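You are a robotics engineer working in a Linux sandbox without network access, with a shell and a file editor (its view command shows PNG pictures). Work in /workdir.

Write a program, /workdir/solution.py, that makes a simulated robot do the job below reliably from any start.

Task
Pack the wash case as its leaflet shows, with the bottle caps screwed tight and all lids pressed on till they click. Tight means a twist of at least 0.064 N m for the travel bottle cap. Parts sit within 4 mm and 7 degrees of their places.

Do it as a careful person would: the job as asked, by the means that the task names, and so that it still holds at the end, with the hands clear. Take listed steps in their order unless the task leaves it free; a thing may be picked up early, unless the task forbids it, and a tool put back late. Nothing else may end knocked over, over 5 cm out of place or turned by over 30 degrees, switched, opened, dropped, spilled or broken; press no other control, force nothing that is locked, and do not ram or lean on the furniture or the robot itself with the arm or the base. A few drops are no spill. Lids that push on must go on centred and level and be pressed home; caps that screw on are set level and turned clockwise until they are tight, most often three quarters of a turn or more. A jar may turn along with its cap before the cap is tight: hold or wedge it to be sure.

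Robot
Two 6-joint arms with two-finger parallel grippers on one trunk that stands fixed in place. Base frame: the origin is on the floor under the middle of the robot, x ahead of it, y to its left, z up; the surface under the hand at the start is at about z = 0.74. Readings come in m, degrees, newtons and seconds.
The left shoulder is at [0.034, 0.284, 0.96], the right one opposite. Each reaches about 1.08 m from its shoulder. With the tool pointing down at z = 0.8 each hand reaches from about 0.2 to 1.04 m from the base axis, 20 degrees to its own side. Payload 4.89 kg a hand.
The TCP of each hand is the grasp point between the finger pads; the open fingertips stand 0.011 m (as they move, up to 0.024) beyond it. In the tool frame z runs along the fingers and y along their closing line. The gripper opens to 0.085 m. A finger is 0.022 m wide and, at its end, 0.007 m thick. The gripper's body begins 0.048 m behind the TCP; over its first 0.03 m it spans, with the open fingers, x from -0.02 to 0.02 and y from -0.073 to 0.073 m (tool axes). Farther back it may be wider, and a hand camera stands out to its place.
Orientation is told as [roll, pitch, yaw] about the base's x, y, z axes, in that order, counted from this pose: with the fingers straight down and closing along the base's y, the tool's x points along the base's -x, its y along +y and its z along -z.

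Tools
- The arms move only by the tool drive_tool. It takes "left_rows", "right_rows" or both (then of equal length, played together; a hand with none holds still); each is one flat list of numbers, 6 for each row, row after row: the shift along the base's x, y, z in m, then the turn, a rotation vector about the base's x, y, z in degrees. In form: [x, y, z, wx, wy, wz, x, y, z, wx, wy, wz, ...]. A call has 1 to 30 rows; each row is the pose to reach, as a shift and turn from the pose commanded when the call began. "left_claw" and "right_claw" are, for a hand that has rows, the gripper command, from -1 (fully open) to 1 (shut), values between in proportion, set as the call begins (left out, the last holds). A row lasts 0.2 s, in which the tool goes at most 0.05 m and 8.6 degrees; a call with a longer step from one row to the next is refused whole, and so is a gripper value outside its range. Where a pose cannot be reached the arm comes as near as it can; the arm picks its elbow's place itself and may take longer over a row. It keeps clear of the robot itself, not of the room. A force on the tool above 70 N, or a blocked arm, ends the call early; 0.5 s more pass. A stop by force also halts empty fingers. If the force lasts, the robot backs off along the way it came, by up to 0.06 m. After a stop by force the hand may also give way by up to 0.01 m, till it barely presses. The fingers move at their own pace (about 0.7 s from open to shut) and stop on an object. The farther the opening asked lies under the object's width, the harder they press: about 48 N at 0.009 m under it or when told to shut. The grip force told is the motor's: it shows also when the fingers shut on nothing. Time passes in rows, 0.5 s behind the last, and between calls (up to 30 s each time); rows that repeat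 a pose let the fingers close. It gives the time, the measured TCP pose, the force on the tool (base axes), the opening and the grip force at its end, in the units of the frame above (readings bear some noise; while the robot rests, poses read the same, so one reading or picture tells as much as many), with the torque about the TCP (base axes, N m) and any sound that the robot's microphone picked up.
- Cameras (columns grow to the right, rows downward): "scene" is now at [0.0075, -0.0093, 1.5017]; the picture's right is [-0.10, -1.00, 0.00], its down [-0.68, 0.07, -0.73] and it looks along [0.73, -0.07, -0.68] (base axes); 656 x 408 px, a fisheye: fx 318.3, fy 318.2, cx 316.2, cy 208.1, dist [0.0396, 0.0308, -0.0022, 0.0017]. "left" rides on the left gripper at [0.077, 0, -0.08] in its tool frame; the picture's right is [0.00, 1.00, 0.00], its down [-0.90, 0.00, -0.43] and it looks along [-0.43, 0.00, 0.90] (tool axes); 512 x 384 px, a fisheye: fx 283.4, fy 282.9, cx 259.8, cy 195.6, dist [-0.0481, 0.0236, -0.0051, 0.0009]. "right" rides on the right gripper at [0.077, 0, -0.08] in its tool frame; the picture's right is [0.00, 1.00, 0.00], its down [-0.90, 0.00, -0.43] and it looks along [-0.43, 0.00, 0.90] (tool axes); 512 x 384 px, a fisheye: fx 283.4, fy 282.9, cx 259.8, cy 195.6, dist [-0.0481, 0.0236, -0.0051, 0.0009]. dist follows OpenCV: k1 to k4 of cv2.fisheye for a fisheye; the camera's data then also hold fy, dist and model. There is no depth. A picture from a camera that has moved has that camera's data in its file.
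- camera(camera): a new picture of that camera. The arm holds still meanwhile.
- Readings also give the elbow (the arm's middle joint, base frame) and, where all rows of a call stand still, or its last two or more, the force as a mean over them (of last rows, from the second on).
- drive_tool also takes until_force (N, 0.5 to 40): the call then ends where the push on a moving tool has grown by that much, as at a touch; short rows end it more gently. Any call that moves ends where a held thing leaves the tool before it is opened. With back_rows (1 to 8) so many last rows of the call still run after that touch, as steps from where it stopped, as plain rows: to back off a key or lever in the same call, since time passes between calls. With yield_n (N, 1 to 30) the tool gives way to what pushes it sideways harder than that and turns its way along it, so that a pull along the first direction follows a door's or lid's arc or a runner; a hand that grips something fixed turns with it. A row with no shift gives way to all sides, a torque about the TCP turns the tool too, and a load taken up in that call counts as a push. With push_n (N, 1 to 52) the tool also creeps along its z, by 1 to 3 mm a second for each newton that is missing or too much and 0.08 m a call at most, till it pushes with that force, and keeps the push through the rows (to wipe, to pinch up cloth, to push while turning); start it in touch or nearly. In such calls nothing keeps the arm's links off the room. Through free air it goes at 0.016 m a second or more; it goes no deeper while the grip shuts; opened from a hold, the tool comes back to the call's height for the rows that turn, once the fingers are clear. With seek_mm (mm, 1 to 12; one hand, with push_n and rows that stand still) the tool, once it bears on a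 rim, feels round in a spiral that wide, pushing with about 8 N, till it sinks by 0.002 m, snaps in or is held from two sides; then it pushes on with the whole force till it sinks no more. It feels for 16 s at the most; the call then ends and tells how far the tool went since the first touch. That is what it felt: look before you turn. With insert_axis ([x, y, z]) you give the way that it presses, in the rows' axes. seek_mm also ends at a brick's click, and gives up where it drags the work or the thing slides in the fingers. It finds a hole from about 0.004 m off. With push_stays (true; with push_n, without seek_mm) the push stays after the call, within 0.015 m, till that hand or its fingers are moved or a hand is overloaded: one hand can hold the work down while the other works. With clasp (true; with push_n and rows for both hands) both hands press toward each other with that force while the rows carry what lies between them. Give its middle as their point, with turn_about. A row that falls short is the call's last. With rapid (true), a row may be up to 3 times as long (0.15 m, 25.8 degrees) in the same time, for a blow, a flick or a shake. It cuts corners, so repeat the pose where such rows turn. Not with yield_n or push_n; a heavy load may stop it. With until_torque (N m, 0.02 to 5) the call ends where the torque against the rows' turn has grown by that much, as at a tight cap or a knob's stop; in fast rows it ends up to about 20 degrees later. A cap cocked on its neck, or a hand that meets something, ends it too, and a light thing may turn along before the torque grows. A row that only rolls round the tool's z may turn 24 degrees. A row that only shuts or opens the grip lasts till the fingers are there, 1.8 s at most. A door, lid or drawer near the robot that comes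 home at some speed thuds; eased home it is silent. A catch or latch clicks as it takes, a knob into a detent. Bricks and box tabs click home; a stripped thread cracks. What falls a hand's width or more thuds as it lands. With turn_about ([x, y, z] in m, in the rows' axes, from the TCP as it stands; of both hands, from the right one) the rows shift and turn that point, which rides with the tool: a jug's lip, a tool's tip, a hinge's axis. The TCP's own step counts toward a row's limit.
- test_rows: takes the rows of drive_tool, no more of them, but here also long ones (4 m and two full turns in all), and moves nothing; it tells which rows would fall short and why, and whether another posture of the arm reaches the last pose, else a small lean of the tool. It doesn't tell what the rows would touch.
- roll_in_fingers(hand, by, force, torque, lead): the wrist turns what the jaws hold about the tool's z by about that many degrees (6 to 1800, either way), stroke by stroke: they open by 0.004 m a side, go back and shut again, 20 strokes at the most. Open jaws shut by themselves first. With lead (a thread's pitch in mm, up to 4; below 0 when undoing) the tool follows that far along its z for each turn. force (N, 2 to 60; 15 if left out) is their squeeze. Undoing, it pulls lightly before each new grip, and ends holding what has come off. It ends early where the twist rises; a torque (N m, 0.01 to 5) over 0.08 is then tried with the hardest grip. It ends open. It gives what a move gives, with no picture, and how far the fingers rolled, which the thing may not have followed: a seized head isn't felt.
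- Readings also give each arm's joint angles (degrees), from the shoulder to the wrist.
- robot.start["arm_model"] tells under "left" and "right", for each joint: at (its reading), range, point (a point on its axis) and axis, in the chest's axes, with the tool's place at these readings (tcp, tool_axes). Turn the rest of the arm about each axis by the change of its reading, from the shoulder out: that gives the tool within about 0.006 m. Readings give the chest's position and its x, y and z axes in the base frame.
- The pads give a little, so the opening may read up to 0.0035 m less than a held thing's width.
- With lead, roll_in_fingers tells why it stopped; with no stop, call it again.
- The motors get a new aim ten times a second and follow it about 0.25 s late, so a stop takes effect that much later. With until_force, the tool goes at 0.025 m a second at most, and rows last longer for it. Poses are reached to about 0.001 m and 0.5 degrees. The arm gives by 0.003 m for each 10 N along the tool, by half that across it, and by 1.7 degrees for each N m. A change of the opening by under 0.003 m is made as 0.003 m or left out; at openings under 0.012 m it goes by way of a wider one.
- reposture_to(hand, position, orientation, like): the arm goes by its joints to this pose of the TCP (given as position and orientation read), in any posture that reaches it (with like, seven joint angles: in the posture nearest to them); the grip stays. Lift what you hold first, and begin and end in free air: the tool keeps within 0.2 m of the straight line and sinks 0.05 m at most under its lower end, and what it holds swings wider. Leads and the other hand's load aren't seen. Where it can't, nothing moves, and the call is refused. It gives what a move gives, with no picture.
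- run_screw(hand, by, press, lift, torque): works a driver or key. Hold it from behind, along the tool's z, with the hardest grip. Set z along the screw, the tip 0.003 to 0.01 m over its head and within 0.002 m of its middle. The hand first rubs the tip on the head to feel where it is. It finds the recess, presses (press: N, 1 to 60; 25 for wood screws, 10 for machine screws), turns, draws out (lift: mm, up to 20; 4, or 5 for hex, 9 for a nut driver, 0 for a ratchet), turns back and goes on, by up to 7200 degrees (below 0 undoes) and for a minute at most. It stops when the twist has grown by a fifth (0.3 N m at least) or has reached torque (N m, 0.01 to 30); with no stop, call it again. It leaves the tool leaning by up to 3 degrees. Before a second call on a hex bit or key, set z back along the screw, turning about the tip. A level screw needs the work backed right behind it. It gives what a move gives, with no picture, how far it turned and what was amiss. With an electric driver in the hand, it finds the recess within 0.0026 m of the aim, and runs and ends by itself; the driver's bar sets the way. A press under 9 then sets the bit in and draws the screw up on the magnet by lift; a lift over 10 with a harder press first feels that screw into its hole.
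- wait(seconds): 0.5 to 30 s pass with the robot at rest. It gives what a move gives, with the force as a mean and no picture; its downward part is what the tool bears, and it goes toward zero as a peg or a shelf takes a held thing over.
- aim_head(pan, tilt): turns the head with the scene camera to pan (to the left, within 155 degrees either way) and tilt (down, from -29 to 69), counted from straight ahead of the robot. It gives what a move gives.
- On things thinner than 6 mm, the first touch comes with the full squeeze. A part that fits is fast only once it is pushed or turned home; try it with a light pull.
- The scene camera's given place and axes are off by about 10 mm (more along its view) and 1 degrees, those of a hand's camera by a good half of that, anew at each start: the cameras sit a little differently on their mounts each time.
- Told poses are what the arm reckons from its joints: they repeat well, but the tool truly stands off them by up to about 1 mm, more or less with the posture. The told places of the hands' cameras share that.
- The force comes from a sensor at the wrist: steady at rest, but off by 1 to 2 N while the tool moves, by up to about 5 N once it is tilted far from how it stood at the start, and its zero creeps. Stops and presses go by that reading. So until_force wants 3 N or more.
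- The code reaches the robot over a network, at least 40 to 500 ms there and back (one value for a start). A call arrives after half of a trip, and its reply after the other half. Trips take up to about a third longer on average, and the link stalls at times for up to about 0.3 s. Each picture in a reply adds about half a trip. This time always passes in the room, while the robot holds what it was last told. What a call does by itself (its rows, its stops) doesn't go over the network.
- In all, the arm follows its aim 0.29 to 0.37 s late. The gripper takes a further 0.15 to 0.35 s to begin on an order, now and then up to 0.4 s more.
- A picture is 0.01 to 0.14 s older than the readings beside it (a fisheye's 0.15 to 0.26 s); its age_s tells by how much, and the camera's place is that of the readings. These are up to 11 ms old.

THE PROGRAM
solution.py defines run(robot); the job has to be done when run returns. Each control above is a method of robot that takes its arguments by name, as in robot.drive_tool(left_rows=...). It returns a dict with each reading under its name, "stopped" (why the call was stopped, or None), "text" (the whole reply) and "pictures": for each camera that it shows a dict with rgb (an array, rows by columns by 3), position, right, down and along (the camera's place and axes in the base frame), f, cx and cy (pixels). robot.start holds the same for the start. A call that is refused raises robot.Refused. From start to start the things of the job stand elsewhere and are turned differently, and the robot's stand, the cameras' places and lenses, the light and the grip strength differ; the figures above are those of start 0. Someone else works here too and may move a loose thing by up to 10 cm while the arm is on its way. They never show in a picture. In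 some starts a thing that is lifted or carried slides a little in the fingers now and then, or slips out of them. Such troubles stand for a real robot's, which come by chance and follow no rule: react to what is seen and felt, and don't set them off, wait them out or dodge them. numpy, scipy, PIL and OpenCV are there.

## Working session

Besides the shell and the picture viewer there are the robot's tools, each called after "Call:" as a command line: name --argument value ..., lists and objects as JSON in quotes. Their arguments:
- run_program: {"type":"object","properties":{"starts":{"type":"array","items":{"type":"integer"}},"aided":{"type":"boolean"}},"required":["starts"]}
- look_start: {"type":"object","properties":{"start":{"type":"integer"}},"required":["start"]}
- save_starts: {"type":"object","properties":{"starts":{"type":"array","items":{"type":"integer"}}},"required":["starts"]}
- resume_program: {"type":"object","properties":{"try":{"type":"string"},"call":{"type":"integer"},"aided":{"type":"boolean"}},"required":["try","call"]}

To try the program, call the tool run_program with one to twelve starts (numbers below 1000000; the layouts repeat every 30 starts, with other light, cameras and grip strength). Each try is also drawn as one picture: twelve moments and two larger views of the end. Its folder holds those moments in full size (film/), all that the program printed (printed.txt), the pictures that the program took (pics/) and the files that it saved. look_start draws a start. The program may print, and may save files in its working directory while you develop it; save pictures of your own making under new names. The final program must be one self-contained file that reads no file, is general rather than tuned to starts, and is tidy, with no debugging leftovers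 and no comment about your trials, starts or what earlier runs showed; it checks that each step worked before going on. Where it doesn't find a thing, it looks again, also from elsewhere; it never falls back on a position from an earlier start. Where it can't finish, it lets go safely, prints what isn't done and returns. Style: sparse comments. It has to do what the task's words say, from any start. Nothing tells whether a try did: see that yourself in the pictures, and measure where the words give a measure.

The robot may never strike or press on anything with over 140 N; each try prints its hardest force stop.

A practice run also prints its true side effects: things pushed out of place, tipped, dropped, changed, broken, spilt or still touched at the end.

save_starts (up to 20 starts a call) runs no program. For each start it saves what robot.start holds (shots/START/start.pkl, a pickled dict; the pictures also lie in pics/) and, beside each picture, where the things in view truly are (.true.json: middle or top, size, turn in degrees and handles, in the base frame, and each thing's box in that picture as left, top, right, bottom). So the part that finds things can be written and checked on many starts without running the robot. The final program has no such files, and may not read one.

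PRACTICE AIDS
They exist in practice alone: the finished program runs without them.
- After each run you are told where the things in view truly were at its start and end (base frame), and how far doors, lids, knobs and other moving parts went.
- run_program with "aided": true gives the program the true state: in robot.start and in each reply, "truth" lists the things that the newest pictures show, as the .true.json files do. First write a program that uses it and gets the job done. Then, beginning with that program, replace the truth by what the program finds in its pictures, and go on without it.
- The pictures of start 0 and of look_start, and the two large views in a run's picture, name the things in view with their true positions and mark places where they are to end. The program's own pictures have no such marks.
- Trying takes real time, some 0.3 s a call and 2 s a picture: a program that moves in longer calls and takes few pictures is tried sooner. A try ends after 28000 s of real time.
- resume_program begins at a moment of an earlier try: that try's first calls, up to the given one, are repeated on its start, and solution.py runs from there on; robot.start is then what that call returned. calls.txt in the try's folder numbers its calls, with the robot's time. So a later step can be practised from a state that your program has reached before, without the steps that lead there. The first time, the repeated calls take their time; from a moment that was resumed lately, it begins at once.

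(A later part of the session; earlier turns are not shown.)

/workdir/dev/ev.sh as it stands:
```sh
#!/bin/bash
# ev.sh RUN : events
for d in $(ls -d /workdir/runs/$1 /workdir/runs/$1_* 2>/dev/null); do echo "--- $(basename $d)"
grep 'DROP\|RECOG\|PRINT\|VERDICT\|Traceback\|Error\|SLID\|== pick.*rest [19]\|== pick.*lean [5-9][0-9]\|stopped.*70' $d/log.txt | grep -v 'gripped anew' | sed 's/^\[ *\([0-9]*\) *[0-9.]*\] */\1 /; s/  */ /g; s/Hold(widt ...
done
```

Call:
run_program --starts '[4,7,9,10,12,13,16,18]' --aided true

```text
start 4: the program ran to its end; ended at 1535 s after 757 calls; force stops 0; side effects: none; picture: runs/035_start4/film.png
truly, at the start (base frame, m): wash case middle [0.786, 0.02, 0.757], turned -88.0 degrees; shampoo bottle middle [0.918, 0.301, 0.781], turned 109.0 degrees; shower gel bottle middle [0.866, 0.398, 0.781], turned -44.0 degrees; conditioner bottle middle [0.835, 0.303, 0.781], turned 153.0 degrees; day cream pot middle [0.665, -0.039, 0.754], turned 140.0 degrees; night cream pot middle [0.866, 0.222, 0.754], turned 93.0 degrees; toothbrush tube middle [0.684, 0.243, 0.789], turned 22.0 degrees; travel soap dish middle [0.7, -0.156, 0.749], turned -79.0 degrees; guest soap middle [0.64, -0.259, 0.752], turned 4.0 degrees; travel bottle cap middle [0.994, 0.395, 0.75], turned 96.0 degrees; travel bottle cap middle [0.701, 0.42, 0.75], turned 168.0 degrees; travel bottle cap middle [0.905, 0.086, 0.75], turned -58.0 degrees; cream pot lid middle [0.631, 0.144, 0.748], turned 151.0 degrees; cream pot lid middle [0.735, 0.352, 0.748], turned 15.0 degrees; soap dish lid middle [0.828, -0.169, 0.751], turned 62.0 degrees; wash case lid middle [0.854, -0.349, 0.797], turned -1.0 degrees
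truly, at the end (base frame, m): wash case middle [0.784, 0.018, 0.757], turned -88.0 degrees; shampoo bottle middle [0.814, 0.093, 0.789], turned 130.0 degrees; shower gel bottle middle [0.816, 0.041, 0.789], turned -107.0 degrees; conditioner bottle middle [0.818, -0.011, 0.789], turned 106.0 degrees; day cream pot middle [0.75, 0.09, 0.779], turned 176.0 degrees; night cream pot middle [0.753, 0.036, 0.779], turned 32.0 degrees; toothbrush tube middle [0.819, -0.059, 0.794], turned 133.0 degrees; travel soap dish middle [0.755, -0.037, 0.775], turned -88.0 degrees; guest soap middle [0.754, -0.037, 0.783], turned -88.0 degrees; travel bottle cap middle [0.816, 0.041, 0.828], turned -153.0 degrees; travel bottle cap middle [0.814, 0.093, 0.828], turned 9.0 degrees; cream pot lid middle [0.75, 0.09, 0.795], turned 84.0 degrees; cream pot lid middle [0.753, 0.036, 0.795], turned -58.0 degrees; soap dish lid middle [0.755, -0.037, 0.789], turned 92.0 degrees; wash case lid middle [0.784, 0.018, 0.821], turned -88.0 degrees
[756] The wash case is packed and shut.
time 1534.5 calls 756 cpu 120 VERDICT ok caps [539, 540, 540]

start 7: the program ran to its end; ended at 1779 s after 797 calls; force stops 0; side effects: none; picture: runs/035_start7/film.png
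truly, at the start (base frame, m): wash case middle [0.809, -0.009, 0.757], turned -90.0 degrees; shampoo bottle middle [0.973, 0.367, 0.781], turned -173.0 degrees; shower gel bottle middle [0.881, 0.198, 0.781], turned 176.0 degrees; conditioner bottle middle [0.659, 0.287, 0.781], turned -83.0 degrees; day cream pot middle [0.762, 0.381, 0.754], turned 97.0 degrees; night cream pot middle [0.663, 0.11, 0.754], turned -35.0 degrees; toothbrush tube middle [0.7, 0.188, 0.789], turned -112.0 degrees; travel soap dish middle [0.684, -0.035, 0.749], turned 77.0 degrees; guest soap middle [0.676, -0.323, 0.752], turned -89.0 degrees; travel bottle cap middle [0.763, 0.251, 0.75], turned -168.0 degrees; travel bottle cap middle [0.966, 0.297, 0.75], turned -46.0 degrees; travel bottle cap middle [0.598, 0.193, 0.75], turned -60.0 degrees; cream pot lid middle [0.781, 0.155, 0.748], turned -99.0 degrees; cream pot lid middle [0.839, 0.327, 0.748], turned -177.0 degrees; soap dish lid middle [0.687, -0.45, 0.751], turned 34.0 degrees; wash case lid middle [0.819, -0.262, 0.797], turned -85.0 degrees
truly, at the end (base frame, m): wash case middle [0.81, -0.01, 0.757], turned -91.0 degrees; shampoo bottle middle [0.845, 0.063, 0.789], turned -14.0 degrees; shower gel bottle middle [0.843, 0.011, 0.789], turned -46.0 degrees; conditioner bottle middle [0.841, -0.041, 0.789], turned 120.0 degrees; day cream pot middle [0.781, 0.065, 0.779], turned 36.0 degrees; night cream pot middle [0.78, 0.01, 0.779], turned 34.0 degrees; toothbrush tube middle [0.84, -0.09, 0.794], turned 157.0 degrees; travel soap dish middle [0.778, -0.063, 0.775], turned 89.0 degrees; guest soap middle [0.78, -0.063, 0.783], turned -92.0 degrees; travel bottle cap middle [0.843, 0.011, 0.828], turned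 -27.0 degrees; travel bottle cap middle [0.845, 0.063, 0.828], turned -63.0 degrees; travel bottle cap middle [0.841, -0.041, 0.828], turned -131.0 degrees; cream pot lid middle [0.78, 0.01, 0.795], turned 90.0 degrees; cream pot lid middle [0.781, 0.065, 0.795], turned 101.0 degrees; soap dish lid middle [0.778, -0.063, 0.789], turned 89.0 degrees; wash case lid middle [0.81, -0.01, 0.821], turned -92.0 degrees
[796] The wash case is packed and shut.
time 1778.4 calls 796 cpu 151 VERDICT ok caps [540, 540, 540]

start 9: the program ran to its end; ended at 1482 s after 663 calls; force stops 0; side effects: none; picture: runs/035_start9/film.png
truly, at the start (base frame, m): wash case middle [0.812, 0.047, 0.757], turned 180.0 degrees; shampoo bottle middle [0.863, 0.217, 0.781], turned 55.0 degrees; shower gel bottle middle [0.777, 0.339, 0.781], turned -119.0 degrees; conditioner bottle middle [0.737, 0.446, 0.781], turned 153.0 degrees; day cream pot middle [0.817, 0.412, 0.754], turned -68.0 degrees; night cream pot middle [0.647, 0.001, 0.754], turned 127.0 degrees; toothbrush tube middle [0.633, 0.464, 0.789], turned 64.0 degrees; travel soap dish middle [0.623, -0.213, 0.749], turned -76.0 degrees; guest soap middle [0.711, -0.224, 0.752], turned -50.0 degrees; travel bottle cap middle [0.885, 0.376, 0.75], turned 44.0 degrees; travel bottle cap middle [0.895, 0.157, 0.75], turned -100.0 degrees; travel bottle cap middle [0.7, 0.182, 0.75], turned 4.0 degrees; cream pot lid middle [0.668, 0.334, 0.748], turned 148.0 degrees; cream pot lid middle [0.765, 0.276, 0.748], turned 176.0 degrees; soap dish lid middle [0.677, -0.431, 0.751], turned -173.0 degrees; wash case lid middle [0.866, -0.329, 0.797], turned 87.0 degrees
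truly, at the end (base frame, m): wash case middle [0.814, 0.046, 0.757], turned -180.0 degrees; shampoo bottle middle [0.889, 0.014, 0.789], turned 145.0 degrees; shower gel bottle middle [0.837, 0.014, 0.789], turned 57.0 degrees; conditioner bottle middle [0.785, 0.013, 0.789], turned 87.0 degrees; day cream pot middle [0.888, 0.076, 0.779], turned 94.0 degrees; night cream pot middle [0.833, 0.077, 0.779], turned 57.0 degrees; toothbrush tube middle [0.735, 0.013, 0.794], turned -15.0 degrees; travel soap dish middle [0.76, 0.076, 0.775], turned -180.0 degrees; guest soap middle [0.757, 0.077, 0.783], turned -180.0 degrees; travel bottle cap middle [0.889, 0.014, 0.828], turned 15.0 degrees; travel bottle cap middle [0.785, 0.013, 0.828], turned 94.0 degrees; travel bottle cap middle [0.837, 0.014, 0.828], turned -53.0 degrees; cream pot lid middle [0.888, 0.076, 0.795], turned -83.0 degrees; cream pot lid middle [0.833, 0.077, 0.795], turned 107.0 degrees; soap dish lid middle [0.76, 0.076, 0.789], turned 180.0 degrees; wash case lid middle [0.814, 0.046, 0.821], turned 1.0 degrees
[662] The wash case is packed and shut.
time 1482.0 calls 662 cpu 109 VERDICT BAD soap:[-2.9 -0.1  0. ] caps [539, 540, 539]

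start 10: the program ran to its end; ended at 1743 s after 789 calls; force stops 0; side effects: none; picture: runs/035_start10/film.png
truly, at the start (base frame, m): wash case middle [0.858, 0.086, 0.757], turned 175.0 degrees; shampoo bottle middle [0.928, 0.231, 0.781], turned 143.0 degrees; shower gel bottle middle [0.774, 0.35, 0.781], turned -46.0 degrees; conditioner bottle middle [1.01, 0.323, 0.781], turned -74.0 degrees; day cream pot middle [0.679, 0.455, 0.754], turned 117.0 degrees; night cream pot middle [0.666, 0.06, 0.754], turned -133.0 degrees; toothbrush tube middle [0.664, 0.297, 0.789], turned 129.0 degrees; travel soap dish middle [0.696, -0.116, 0.749], turned -21.0 degrees; guest soap middle [0.817, -0.118, 0.752], turned -105.0 degrees; travel bottle cap middle [0.859, 0.21, 0.75], turned 34.0 degrees; travel bottle cap middle [0.833, 0.425, 0.75], turned 35.0 degrees; travel bottle cap middle [0.921, 0.363, 0.75], turned -99.0 degrees; cream pot lid middle [0.784, 0.236, 0.748], turned 105.0 degrees; cream pot lid middle [0.936, 0.461, 0.748], turned 179.0 degrees; soap dish lid middle [0.679, -0.293, 0.751], turned -159.0 degrees; wash case lid middle [0.943, -0.301, 0.797], turned 117.0 degrees
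truly, at the end (base frame, m): wash case middle [0.86, 0.085, 0.757], turned 175.0 degrees; shampoo bottle middle [0.932, 0.047, 0.789], turned 141.0 degrees; shower gel bottle middle [0.88, 0.051, 0.789], turned 70.0 degrees; conditioner bottle middle [0.828, 0.055, 0.789], turned -12.0 degrees; day cream pot middle [0.936, 0.109, 0.779], turned -28.0 degrees; night cream pot middle [0.882, 0.115, 0.779], turned 44.0 degrees; toothbrush tube middle [0.778, 0.059, 0.794], turned 14.0 degrees; travel soap dish middle [0.808, 0.121, 0.775], turned 175.0 degrees; guest soap middle [0.809, 0.119, 0.783], turned 174.0 degrees; travel bottle cap middle [0.828, 0.055, 0.828], turned 70.0 degrees; travel bottle cap middle [0.932, 0.047, 0.828], turned 42.0 degrees; travel bottle cap middle [0.88, 0.051, 0.828], turned 19.0 degrees; cream pot lid middle [0.882, 0.115, 0.795], turned -90.0 degrees; cream pot lid middle [0.936, 0.109, 0.795], turned 25.0 degrees; soap dish lid middle [0.742, 0.131, 0.775], turned -4.0 degrees; wash case lid middle [0.943, -0.301, 0.797], turned 117.0 degrees
[787] Stopped: the soap dish lid cannot be gripped where it is.
[788] Not done: soap dish lid, wash case lid.
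time 1742.3 calls 788 cpu 152 VERDICT BAD soap dish lid:[-66.8  10.3 -13.8] wash case lid:[  83. -386.  -24.] caps [541, 540, 540]

start 12: the program ran to its end; ended at 998 s after 410 calls; force stops 6, the hardest at 298 N; side effects: case night lid is still touched; picture: runs/035_start12/film.png
truly, at the start (base frame, m): wash case middle [0.786, 0.002, 0.757], turned -86.0 degrees; shampoo bottle middle [0.876, 0.156, 0.781], turned -78.0 degrees; shower gel bottle middle [0.962, 0.282, 0.781], turned -88.0 degrees; conditioner bottle middle [0.789, 0.265, 0.781], turned -142.0 degrees; day cream pot middle [0.875, 0.358, 0.754], turned 73.0 degrees; night cream pot middle [0.608, 0.271, 0.754], turned 124.0 degrees; toothbrush tube middle [0.693, 0.249, 0.789], turned -130.0 degrees; travel soap dish middle [0.647, -0.017, 0.749], turned -11.0 degrees; guest soap middle [0.67, -0.185, 0.752], turned -151.0 degrees; travel bottle cap middle [0.92, -0.15, 0.75], turned 133.0 degrees; travel bottle cap middle [0.626, 0.186, 0.75], turned -84.0 degrees; travel bottle cap middle [0.654, 0.466, 0.75], turned 79.0 degrees; cream pot lid middle [0.642, 0.351, 0.748], turned -43.0 degrees; cream pot lid middle [0.609, 0.105, 0.748], turned 63.0 degrees; soap dish lid middle [0.705, -0.288, 0.751], turned 116.0 degrees; wash case lid middle [0.95, -0.368, 0.797], turned -47.0 degrees
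truly, at the end (base frame, m): wash case middle [0.794, 0.004, 0.757], turned -90.0 degrees; shampoo bottle middle [0.826, 0.077, 0.789], turned -32.0 degrees; shower gel bottle middle [0.825, 0.026, 0.789], turned -169.0 degrees; conditioner bottle middle [0.825, -0.026, 0.789], turned -165.0 degrees; day cream pot middle [0.879, 0.361, 0.754], turned 72.0 degrees; night cream pot middle [0.608, 0.271, 0.754], turned 124.0 degrees; toothbrush tube middle [0.735, 0.295, 0.753], turned -42.0 degrees; travel soap dish middle [0.647, -0.017, 0.749], turned -11.0 degrees; guest soap middle [0.67, -0.185, 0.752], turned -151.0 degrees; travel bottle cap middle [0.825, 0.026, 0.828], turned 43.0 degrees; travel bottle cap middle [0.799, 0.409, 0.756], turned 174.0 degrees; travel bottle cap middle [0.826, 0.077, 0.828], turned 44.0 degrees; cream pot lid middle [0.642, 0.351, 0.748], turned -43.0 degrees; cream pot lid middle [0.599, 0.104, 0.748], turned 47.0 degrees; soap dish lid middle [0.705, -0.288, 0.751], turned 116.0 degrees; wash case lid middle [0.95, -0.368, 0.797], turned -47.0 degrees
[408] Stopped: the left hand was stopped on its way.
[409] the left hand was stopped on its way
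[409] Not done: conditioner bottle's cap, toothbrush tube, day cream pot, night cream pot, day cream pot's lid, night cream pot's lid, soap dish, soap, soap dish lid, wash case lid.
time 997.4 calls 409 cpu 61 VERDICT BAD conditioner bottle's cap:[-1.3 52.1 -0.3] toothbrush tube:[-91.3 370.4 -41. ] day cream pot:[116.1 282.8 -24.9] night cream pot:[-154.9  247.9  -24.9] caps [540, 540]

start 13: the program ran to its end; ended at 1990 s after 841 calls; force stops 0; side effects: none; picture: runs/035_start13/film.png
truly, at the start (base frame, m): wash case middle [0.782, -0.05, 0.757], turned -90.0 degrees; shampoo bottle middle [0.818, 0.297, 0.781], turned -170.0 degrees; shower gel bottle middle [0.817, 0.111, 0.781], turned -81.0 degrees; conditioner bottle middle [0.897, 0.312, 0.781], turned -149.0 degrees; day cream pot middle [0.844, 0.192, 0.754], turned -3.0 degrees; night cream pot middle [0.762, 0.217, 0.754], turned -18.0 degrees; toothbrush tube middle [0.73, 0.096, 0.789], turned -179.0 degrees; travel soap dish middle [0.63, 0.091, 0.749], turned 77.0 degrees; guest soap middle [0.65, -0.005, 0.752], turned 29.0 degrees; travel bottle cap middle [0.916, -0.14, 0.75], turned -102.0 degrees; travel bottle cap middle [0.614, 0.397, 0.75], turned 44.0 degrees; travel bottle cap middle [0.815, 0.426, 0.75], turned 30.0 degrees; cream pot lid middle [0.902, 0.126, 0.748], turned -79.0 degrees; cream pot lid middle [0.729, 0.299, 0.748], turned -142.0 degrees; soap dish lid middle [0.681, -0.401, 0.751], turned -155.0 degrees; wash case lid middle [0.868, -0.371, 0.797], turned -3.0 degrees
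truly, at the end (base frame, m): wash case middle [0.782, -0.05, 0.757], turned -90.0 degrees; shampoo bottle middle [0.814, 0.024, 0.789], turned 128.0 degrees; shower gel bottle middle [0.815, -0.029, 0.789], turned 146.0 degrees; conditioner bottle middle [0.815, -0.08, 0.789], turned -161.0 degrees; day cream pot middle [0.751, 0.023, 0.779], turned -46.0 degrees; night cream pot middle [0.751, -0.032, 0.779], turned -74.0 degrees; toothbrush tube middle [0.814, -0.129, 0.794], turned 11.0 degrees; travel soap dish middle [0.752, -0.104, 0.775], turned 90.0 degrees; guest soap middle [0.752, -0.105, 0.783], turned 90.0 degrees; travel bottle cap middle [0.814, 0.024, 0.828], turned -144.0 degrees; travel bottle cap middle [0.815, -0.08, 0.828], turned 48.0 degrees; cream pot lid middle [0.751, -0.032, 0.795], turned -34.0 degrees; cream pot lid middle [0.751, 0.023, 0.795], turned -12.0 degrees; soap dish lid middle [0.752, -0.104, 0.789], turned -90.0 degrees; wash case lid middle [0.782, -0.05, 0.821], turned 90.0 degrees
[840] The wash case is packed and shut.
time 1989.9 calls 840 cpu 174 VERDICT ok caps [539, 540, 540]

start 16: the program ran to its end; ended at 1977 s after 892 calls; force stops 0; side effects: none; picture: runs/035_start16/film.png
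truly, at the start (base frame, m): wash case middle [0.794, 0.017, 0.757], turned -92.0 degrees; shampoo bottle middle [0.919, 0.196, 0.781], turned 73.0 degrees; shower gel bottle middle [0.929, 0.332, 0.781], turned -138.0 degrees; conditioner bottle middle [0.718, 0.272, 0.781], turned -14.0 degrees; day cream pot middle [0.823, 0.379, 0.754], turned 14.0 degrees; night cream pot middle [0.787, 0.188, 0.754], turned -174.0 degrees; toothbrush tube middle [0.674, 0.144, 0.789], turned -44.0 degrees; travel soap dish middle [0.726, -0.225, 0.749], turned 153.0 degrees; guest soap middle [0.778, -0.347, 0.752], turned 53.0 degrees; travel bottle cap middle [0.912, -0.031, 0.75], turned -70.0 degrees; travel bottle cap middle [0.956, 0.072, 0.75], turned -133.0 degrees; travel bottle cap middle [0.905, 0.407, 0.75], turned -58.0 degrees; cream pot lid middle [0.676, -0.021, 0.748], turned -68.0 degrees; cream pot lid middle [0.838, 0.301, 0.748], turned 14.0 degrees; soap dish lid middle [0.72, -0.436, 0.751], turned 2.0 degrees; wash case lid middle [0.917, -0.395, 0.797], turned -97.0 degrees
truly, at the end (base frame, m): wash case middle [0.796, 0.016, 0.757], turned -92.0 degrees; shampoo bottle middle [0.83, 0.088, 0.789], turned -22.0 degrees; shower gel bottle middle [0.828, 0.036, 0.789], turned 124.0 degrees; conditioner bottle middle [0.828, -0.015, 0.789], turned 123.0 degrees; day cream pot middle [0.767, 0.09, 0.779], turned -77.0 degrees; night cream pot middle [0.766, 0.035, 0.779], turned 141.0 degrees; toothbrush tube middle [0.826, -0.065, 0.794], turned -136.0 degrees; travel soap dish middle [0.763, -0.037, 0.775], turned 88.0 degrees; guest soap middle [0.762, -0.036, 0.783], turned 88.0 degrees; travel bottle cap middle [0.828, -0.015, 0.828],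 turned -162.0 degrees; travel bottle cap middle [0.828, 0.036, 0.828], turned 116.0 degrees; travel bottle cap middle [0.846, 0.057, 0.789], turned 133.0 degrees; cream pot lid middle [0.766, 0.035, 0.795], turned 172.0 degrees; cream pot lid middle [0.767, 0.09, 0.795], turned -118.0 degrees; soap dish lid middle [0.763, -0.037, 0.789], turned 89.0 degrees; wash case lid middle [0.796, 0.016, 0.821], turned 88.0 degrees
[891] The wash case is packed and shut.
time 1977.0 calls 891 cpu 149 VERDICT BAD shampoo bottle's cap:[ 15.1 -32.  -39.3] caps [None, 540, 540]

start 18: the program ran to its end; ended at 1498 s after 656 calls; force stops 0; side effects: none; picture: runs/035_start18/film.png
truly, at the start (base frame, m): wash case middle [0.782, 0.0, 0.757], turned -90.0 degrees; shampoo bottle middle [0.99, 0.293, 0.781], turned -64.0 degrees; shower gel bottle middle [0.823, 0.239, 0.781], turned -61.0 degrees; conditioner bottle middle [0.863, 0.308, 0.781], turned -98.0 degrees; day cream pot middle [0.891, 0.194, 0.754], turned 114.0 degrees; night cream pot middle [0.896, 0.071, 0.754], turned 105.0 degrees; toothbrush tube middle [0.691, 0.385, 0.789], turned -138.0 degrees; travel soap dish middle [0.645, -0.014, 0.749], turned -31.0 degrees; guest soap middle [0.647, -0.447, 0.752], turned 161.0 degrees; travel bottle cap middle [0.948, 0.393, 0.75], turned -75.0 degrees; travel bottle cap middle [0.66, 0.096, 0.75], turned 152.0 degrees; travel bottle cap middle [0.668, 0.304, 0.75], turned -168.0 degrees; cream pot lid middle [0.661, 0.182, 0.748], turned 174.0 degrees; cream pot lid middle [0.759, 0.368, 0.748], turned 27.0 degrees; soap dish lid middle [0.769, -0.204, 0.751], turned 76.0 degrees; wash case lid middle [0.865, -0.359, 0.797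], turned 9.0 degrees
truly, at the end (base frame, m): wash case middle [0.781, -0.003, 0.757], turned -91.0 degrees; shampoo bottle middle [0.814, 0.071, 0.789], turned -21.0 degrees; shower gel bottle middle [0.814, 0.019, 0.789], turned 167.0 degrees; conditioner bottle middle [0.814, -0.033, 0.789], turned 174.0 degrees; day cream pot middle [0.75, 0.072, 0.779], turned 6.0 degrees; night cream pot middle [0.751, 0.017, 0.779], turned 126.0 degrees; toothbrush tube middle [0.812, -0.081, 0.794], turned 51.0 degrees; travel soap dish middle [0.749, -0.056, 0.775], turned 89.0 degrees; guest soap middle [0.749, -0.057, 0.783], turned -91.0 degrees; travel bottle cap middle [0.814, 0.019, 0.828], turned 49.0 degrees; travel bottle cap middle [0.814, -0.033, 0.828], turned 14.0 degrees; travel bottle cap middle [0.814, 0.071, 0.828], turned 9.0 degrees; cream pot lid middle [0.75, 0.072, 0.795], turned -138.0 degrees; cream pot lid middle [0.751, 0.017, 0.795], turned -58.0 degrees; soap dish lid middle [0.749, -0.056, 0.789], turned 90.0 degrees; wash case lid middle [0.781, -0.003, 0.821], turned -90.0 degrees
[655] The wash case is packed and shut.
time 1497.5 calls 655 cpu 82 VERDICT ok caps [539, 540, 540]
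```

```bash
cd /workdir/dev; ls; wc -l src/*; cat cfg.json; ./ev.sh 035 | head -150
```

```text
b1.pkl
b1.py
b2.py
b3.py
b4.py
ba.py
build.sh
cam.py
carries.pkl
cfg.json
col0.py
conf.py
data.py
e1.py
e10.py
e11.py
e12.py
e2.py
e3.py
e4.py
e5.py
e6.py
e7.py
e8.py
e9.py
ed.py
endoff.py
ev.sh
fake.py
fallen.py
flip.py
grips.py
held.py
hist.py
ins.py
k0left.npy
kin.py
leaf.py
lg.sh
lib0.py
lib1.py
mont.py
mv.py
r1.py
reach.py
scat.py
show.py
sl2.pkl
sl2.py
sl3.py
slides.py
sol.py
src
src_bak1
src_bak2
survey.pkl
t1.py
t10.py
t11.py
t2.py
t3.py
t4.py
t5.py
t6.py
t7.py
t8.py
t9.py
t_table.py
tables.pkl
tones.pkl
viz.py
x_corner.py
x_debug.py
x_drop.py
x_e1.py
x_seek.py
x_survey.py
  113 src/10_base.py
  134 src/20_parts.py
  118 src/30_view.py
  180 src/35_fit.py
   94 src/40_arm.py
  384 src/45_world.py
  208 src/50_hand.py
  123 src/55_plan.py
  495 src/60_job.py
 1849 total
{"drop":0.35,"seed":3,"span":[0.2,1.1]}
--- 035_start10
93 DROP conditioner bottle height 46 | 104 RECOGNISE conditioner bottle HOME [-1.79 -0.2 0.5 ] 
187 DROP shower gel bottle's cap height 102 | 199 R False 4 t 0 | 215 R True 4 lean 89 err [-0.95 -0.95 0.01] True t 90 | 215 pick left 30,6 lean 60 rest 0 cost 11.1 | 228 SLID? [-4.79 -0. 0.86] [-0. 6. 0.01] 
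295 DROP conditioner bottle's cap height 45 | 306 R False 4 truth None None | 322 R True 4 lean 179 err None False truth None None | 322 pick left 30,6 lean 144 rest 90 cost 40.3 | 333 fingers did not take the conditioner bottle's cap as meant | 342 R True 4 lean 179 err [-0.2 -0.94 -0.23] False t 180 | 342 pick left 30,6 lean 144 rest 90 cost 40.4 | 365 R True 4 lean 90 err [-0.08 -0.33 -0.43] False t 90 
452 DROP toothbrush tube height 21 | 463 R False 4 t 0 
540 DROP night cream pot height 46 | 551 R True 4 lean 0 err [-0.16 -0.52 0.39] True t 0 
719 DROP soap dish lid height 67 | 731 R False 4 t 41 | 747 R True 4 lean 41 err [-1.18 -1.01 -0.71 0.17] False t 41 | 747 soap dish lid cannot be gripped where it is | 755 R True 4 lean 41 err [-1.25 -0.74 -0.62 0.19] False t 41 | 755 soap dish lid cannot be gripped where it is | 763 R True 4 lean 41 err [-1.18 -0.77 -0.91 0.15] False t 41 | 763 soap dish lid cannot be gripped where it is | 771 R True 4 lean 41 err [-1.18 -0.91 -1.09 0.3 ] False t 41 | 771 soap dish lid cannot be gripped where it is | 779 R True 4 lean 41 err [-1.21 -0.92 -0.75 0.33] False t 41 | 779 soap dish lid cannot be gripped where it is | 787 R True 4 lean 41 err [-1.15 -0.9 -0.86 0.3 ] False t 41 | 787 PRINT Stopped: the soap dish lid cannot be gripped where it is. | 788 PRINT Not done: soap dish lid, wash case lid. | 788 VERDICT BAD soap dish lid:[-66.8 10.3 -13.8] wash case lid:[ 83. -386. -24.] caps [541, 540, 540] | 
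--- 035_start12
202 DROP conditioner bottle's cap height 103 | 213 R False 4 t 0 | 229 R True 4 lean 179 err [-0.51 -0.04 -0. ] True t 180 | 229 pick right 30,6 lean 114 rest 90 cost 42.3 | 255 R True 4 lean 91 err [-0.36 -0.38 0.39] False t 90 | 255 pick right 30,6 lean 60 rest 0 cost 11.7 | 282 R False 4 t 0 | 307 R False 4 t 0 | 323 R False 4 t 0 | 339 R False 4 t 0 | 357 left hand was stopped on its way | 361 conditioner bottle's cap has moved | 371 conditioner bottle's cap has moved | 379 conditioner bottle's cap has moved | 387 conditioner bottle's cap has moved | 397 fingers met something beside the conditioner bottle's cap | 404 left hand was stopped on its way | 405 l n10 d[ 122.1 -153.14 -13.52] w[-2.02 -0.15 -1.62] t_claw=-0.0353 -> p [677.7 105.2 953.4] o [-2.1 -0.9 7 | 405 left hand was stopped on its way | 406 left hand was stopped on its way | 407 l n11 d[ 135.9 -129.04 -61.32] w[-0.32 2.17 -1.99] t_claw=-0.0353 -> p [687.1 95.1 948.5] o [-1.6 -0.5 74. | 407 left hand was stopped on its way | 408 PRINT Stopped: the left hand was stopped on its way. | 409 left hand was stopped on its way | 409 PRINT Not done: conditioner bottle's cap, toothbrush tube, day cream pot, night cream pot, day cream pot's | 409 VERDICT BAD conditioner bottle's cap:[-1.3 52.1 -0.3] toothbrush tube:[-91.3 370.4 -41. ] day cream pot:[1 | 
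--- 035_start13
63 DROP shower gel bottle height 46 | 74 RECOGNISE shower gel bottle HOME [0.67 0.22 0.5 ] 
89 DROP conditioner bottle height 45 | 101 R True 4 lean 102 err [-0.43 -0.72 -0.37] True t 102 | 101 pick right 36,42 lean 60 rest 0 cost 13.6 | 163 wash case has moved | 255 conditioner bottle's cap has moved 
315 DROP toothbrush tube height 56 | 326 R False 4 t 0 | 342 R True 4 lean 0 err [ 0.42 -0. -0.74] True t 0 
424 DROP night cream pot height 46 | 435 R False 4 t 0 
547 DROP soap dish height 36 | 558 R False 4 t 0 
619 DROP soap height 12 
666 DROP soap dish lid height 66 | 677 R True 4 lean 8 err [ 0.18 -0.52 0.97 1.1 ] True t 6 | 689 SLID? [ 2.4 0.03 -0.23] [-0. 0.45 0.06] 
751 DROP wash case lid height 106 | 761 R False 4 t 27 | 777 R True 4 lean 28 err [ 1.21 0.65 -0.89 -0.48] False t 27 | 840 PRINT The wash case is packed and shut. | 840 VERDICT ok caps [539, 540, 540] | 
--- 035_start16
83 DROP conditioner bottle height 46 | 94 R True 4 lean 0 err [1.07 0.16 0.98] True t 0 | 149 shampoo bottle's cap has moved 
165 DROP shampoo bottle's cap height 13 | 190 SLID? [21.04 -0. 19.86] [ 0. 10.65 -0. ] | 209 shampoo bottle's cap binds before it is down | 220 shampoo bottle's cap binds before it is down | 231 shampoo bottle's cap binds before it is down | 266 R True 4 lean 76 err [ 0.66 -2.99 1.15] False t 90 | 270 PRINT something stands in the way of the shower gel bottle's cap | 270 pick left 30,6 lean 102 rest 90 cost 32.6 | 296 R True 4 lean 91 err [0.44 0.54 0.52] False t 90 | 296 pick left 30,6 lean 60 rest 0 cost 16.5 | 319 R True 3 lean 0 err [0.21 0.49 0.25] False t 0 
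378 DROP conditioner bottle's cap height 29 | 389 R True 4 lean 53 err [0.94 0.21 5.4 ] False t 0 | 389 pick left 30,6 lean 60 rest 0 cost 11.8 | 402 fingers did not take the conditioner bottle's cap as meant 
514 DROP night cream pot height 64 | 525 R False 4 t 0 
607 DROP night cream pot's lid height 65 | 618 R True 4 lean 33 err [ 0.7 -0.04 0.44] True t 34 
686 DROP soap dish height 46 | 697 R False 4 t 25 | 713 R True 4 lean 22 err [ 0.04 -0.16 -0.75 -0.14] False t 25 
771 DROP soap height 12 | 865 SLID? [ 1.03 -0.01 3.4 ] [-0. 0.45 0. ] | 891 PRINT The wash case is packed and shut. | 891 VERDICT BAD shampoo bottle's cap:[ 15.1 -32. -39.3] caps [None, 540, 540] | 
--- 035_start18
61 DROP shower gel bottle height 12 | 72 R False 4 t 90 | 88 R True 4 lean 90 err [-0.36 -0.39 -0.14] False t 90 | 88 pick left 36,42 lean 60 rest 0 cost 12.4 | 167 shampoo bottle's cap has moved 
340 DROP day cream pot height 11 
438 DROP night cream pot's lid height 12 | 516 soap has moved 
552 DROP soap dish lid height 12 | 655 PRINT The wash case is packed and shut. | 655 VERDICT ok caps [539, 540, 540] | 
--- 035_start4
85 DROP conditioner bottle height 45 | 96 R False 4 t 98 | 112 R True 4 lean 99 err [0.26 0.41 0.01] True t 98 
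171 DROP shampoo bottle's cap height 11 | 190 shampoo bottle's cap has moved 
294 DROP conditioner bottle's cap height 12 
387 DROP day cream pot height 40 | 398 R False 4 t 0 
451 DROP night cream pot height 65 | 462 R True 4 lean 89 err [-0.64 -0.3 0.27] True t 90 
582 DROP soap dish height 45 | 594 R False 4 t 0 
645 DROP soap height 12 | 756 PRINT The wash case is packed and shut. | 756 VERDICT ok caps [539, 540, 540] | 
--- 035_start7
40 DROP shampoo bottle height 12 
87 DROP shower gel bottle height 46 | 98 R True 4 lean 90 err [ 0.87 -0.21 0.19] True t 90 | 98 pick left 36,42 lean 60 rest 0 cost 11.5 
157 DROP conditioner bottle height 45 | 169 R False 4 t 99 | 185 R True 4 lean 99 err [0.37 0.07 0.41] True t 99 | 185 pick left 36,42 lean 96 rest 90 cost 30.2 | 208 R True 4 lean 90 err [-0.24 -0.32 -0.3 ] False t 90 | 208 pick left 36,42 lean 60 rest 0 cost 11.4 | 230 R True 3 lean 0 err [ 0.32 -0.04 0.5 ] False t 0 
267 DROP shampoo bottle's cap height 12 
336 DROP shower gel bottle's cap height 12 
633 DROP soap dish lid height 12 | 644 R False 4 t 0 
714 DROP wash case lid height 125 | 724 R False 4 t 4 | 740 R True 4 lean 0 err [ 2.75 0.39 -1.64 -0.34] True t 4 | 796 PRINT The wash case is packed and shut. | 796 VERDICT ok caps [540, 540, 540] | 
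--- 035_start9
61 DROP shower gel bottle height 12 | 134 SLID? [2.19 0. 4.65] [ 0. -3.45 0. ] 
303 DROP day cream pot height 13 
372 DROP day cream pot's lid height 64 | 384 RECOGNISE day cream pot's lid HOME [-0.49 1.09 0.15] 
404 DROP night cream pot's lid height 67 | 415 RECOGNISE night cream pot's lid HOME [1.89 0.55 0.15] 
435 DROP soap dish height 12 | 447 R False 4 t 0 
507 DROP soap height 56 | 519 RECOGNISE soap HOME [ 1.56 -0.79 -0. 0.82] 
534 DROP soap dish lid height 12 | 545 R False 4 t 0 
621 DROP wash case lid height 21 | 662 PRINT The wash case is packed and shut. | 662 VERDICT BAD soap:[-2.9 -0.1 0. ] caps [539, 540, 539] | 
```

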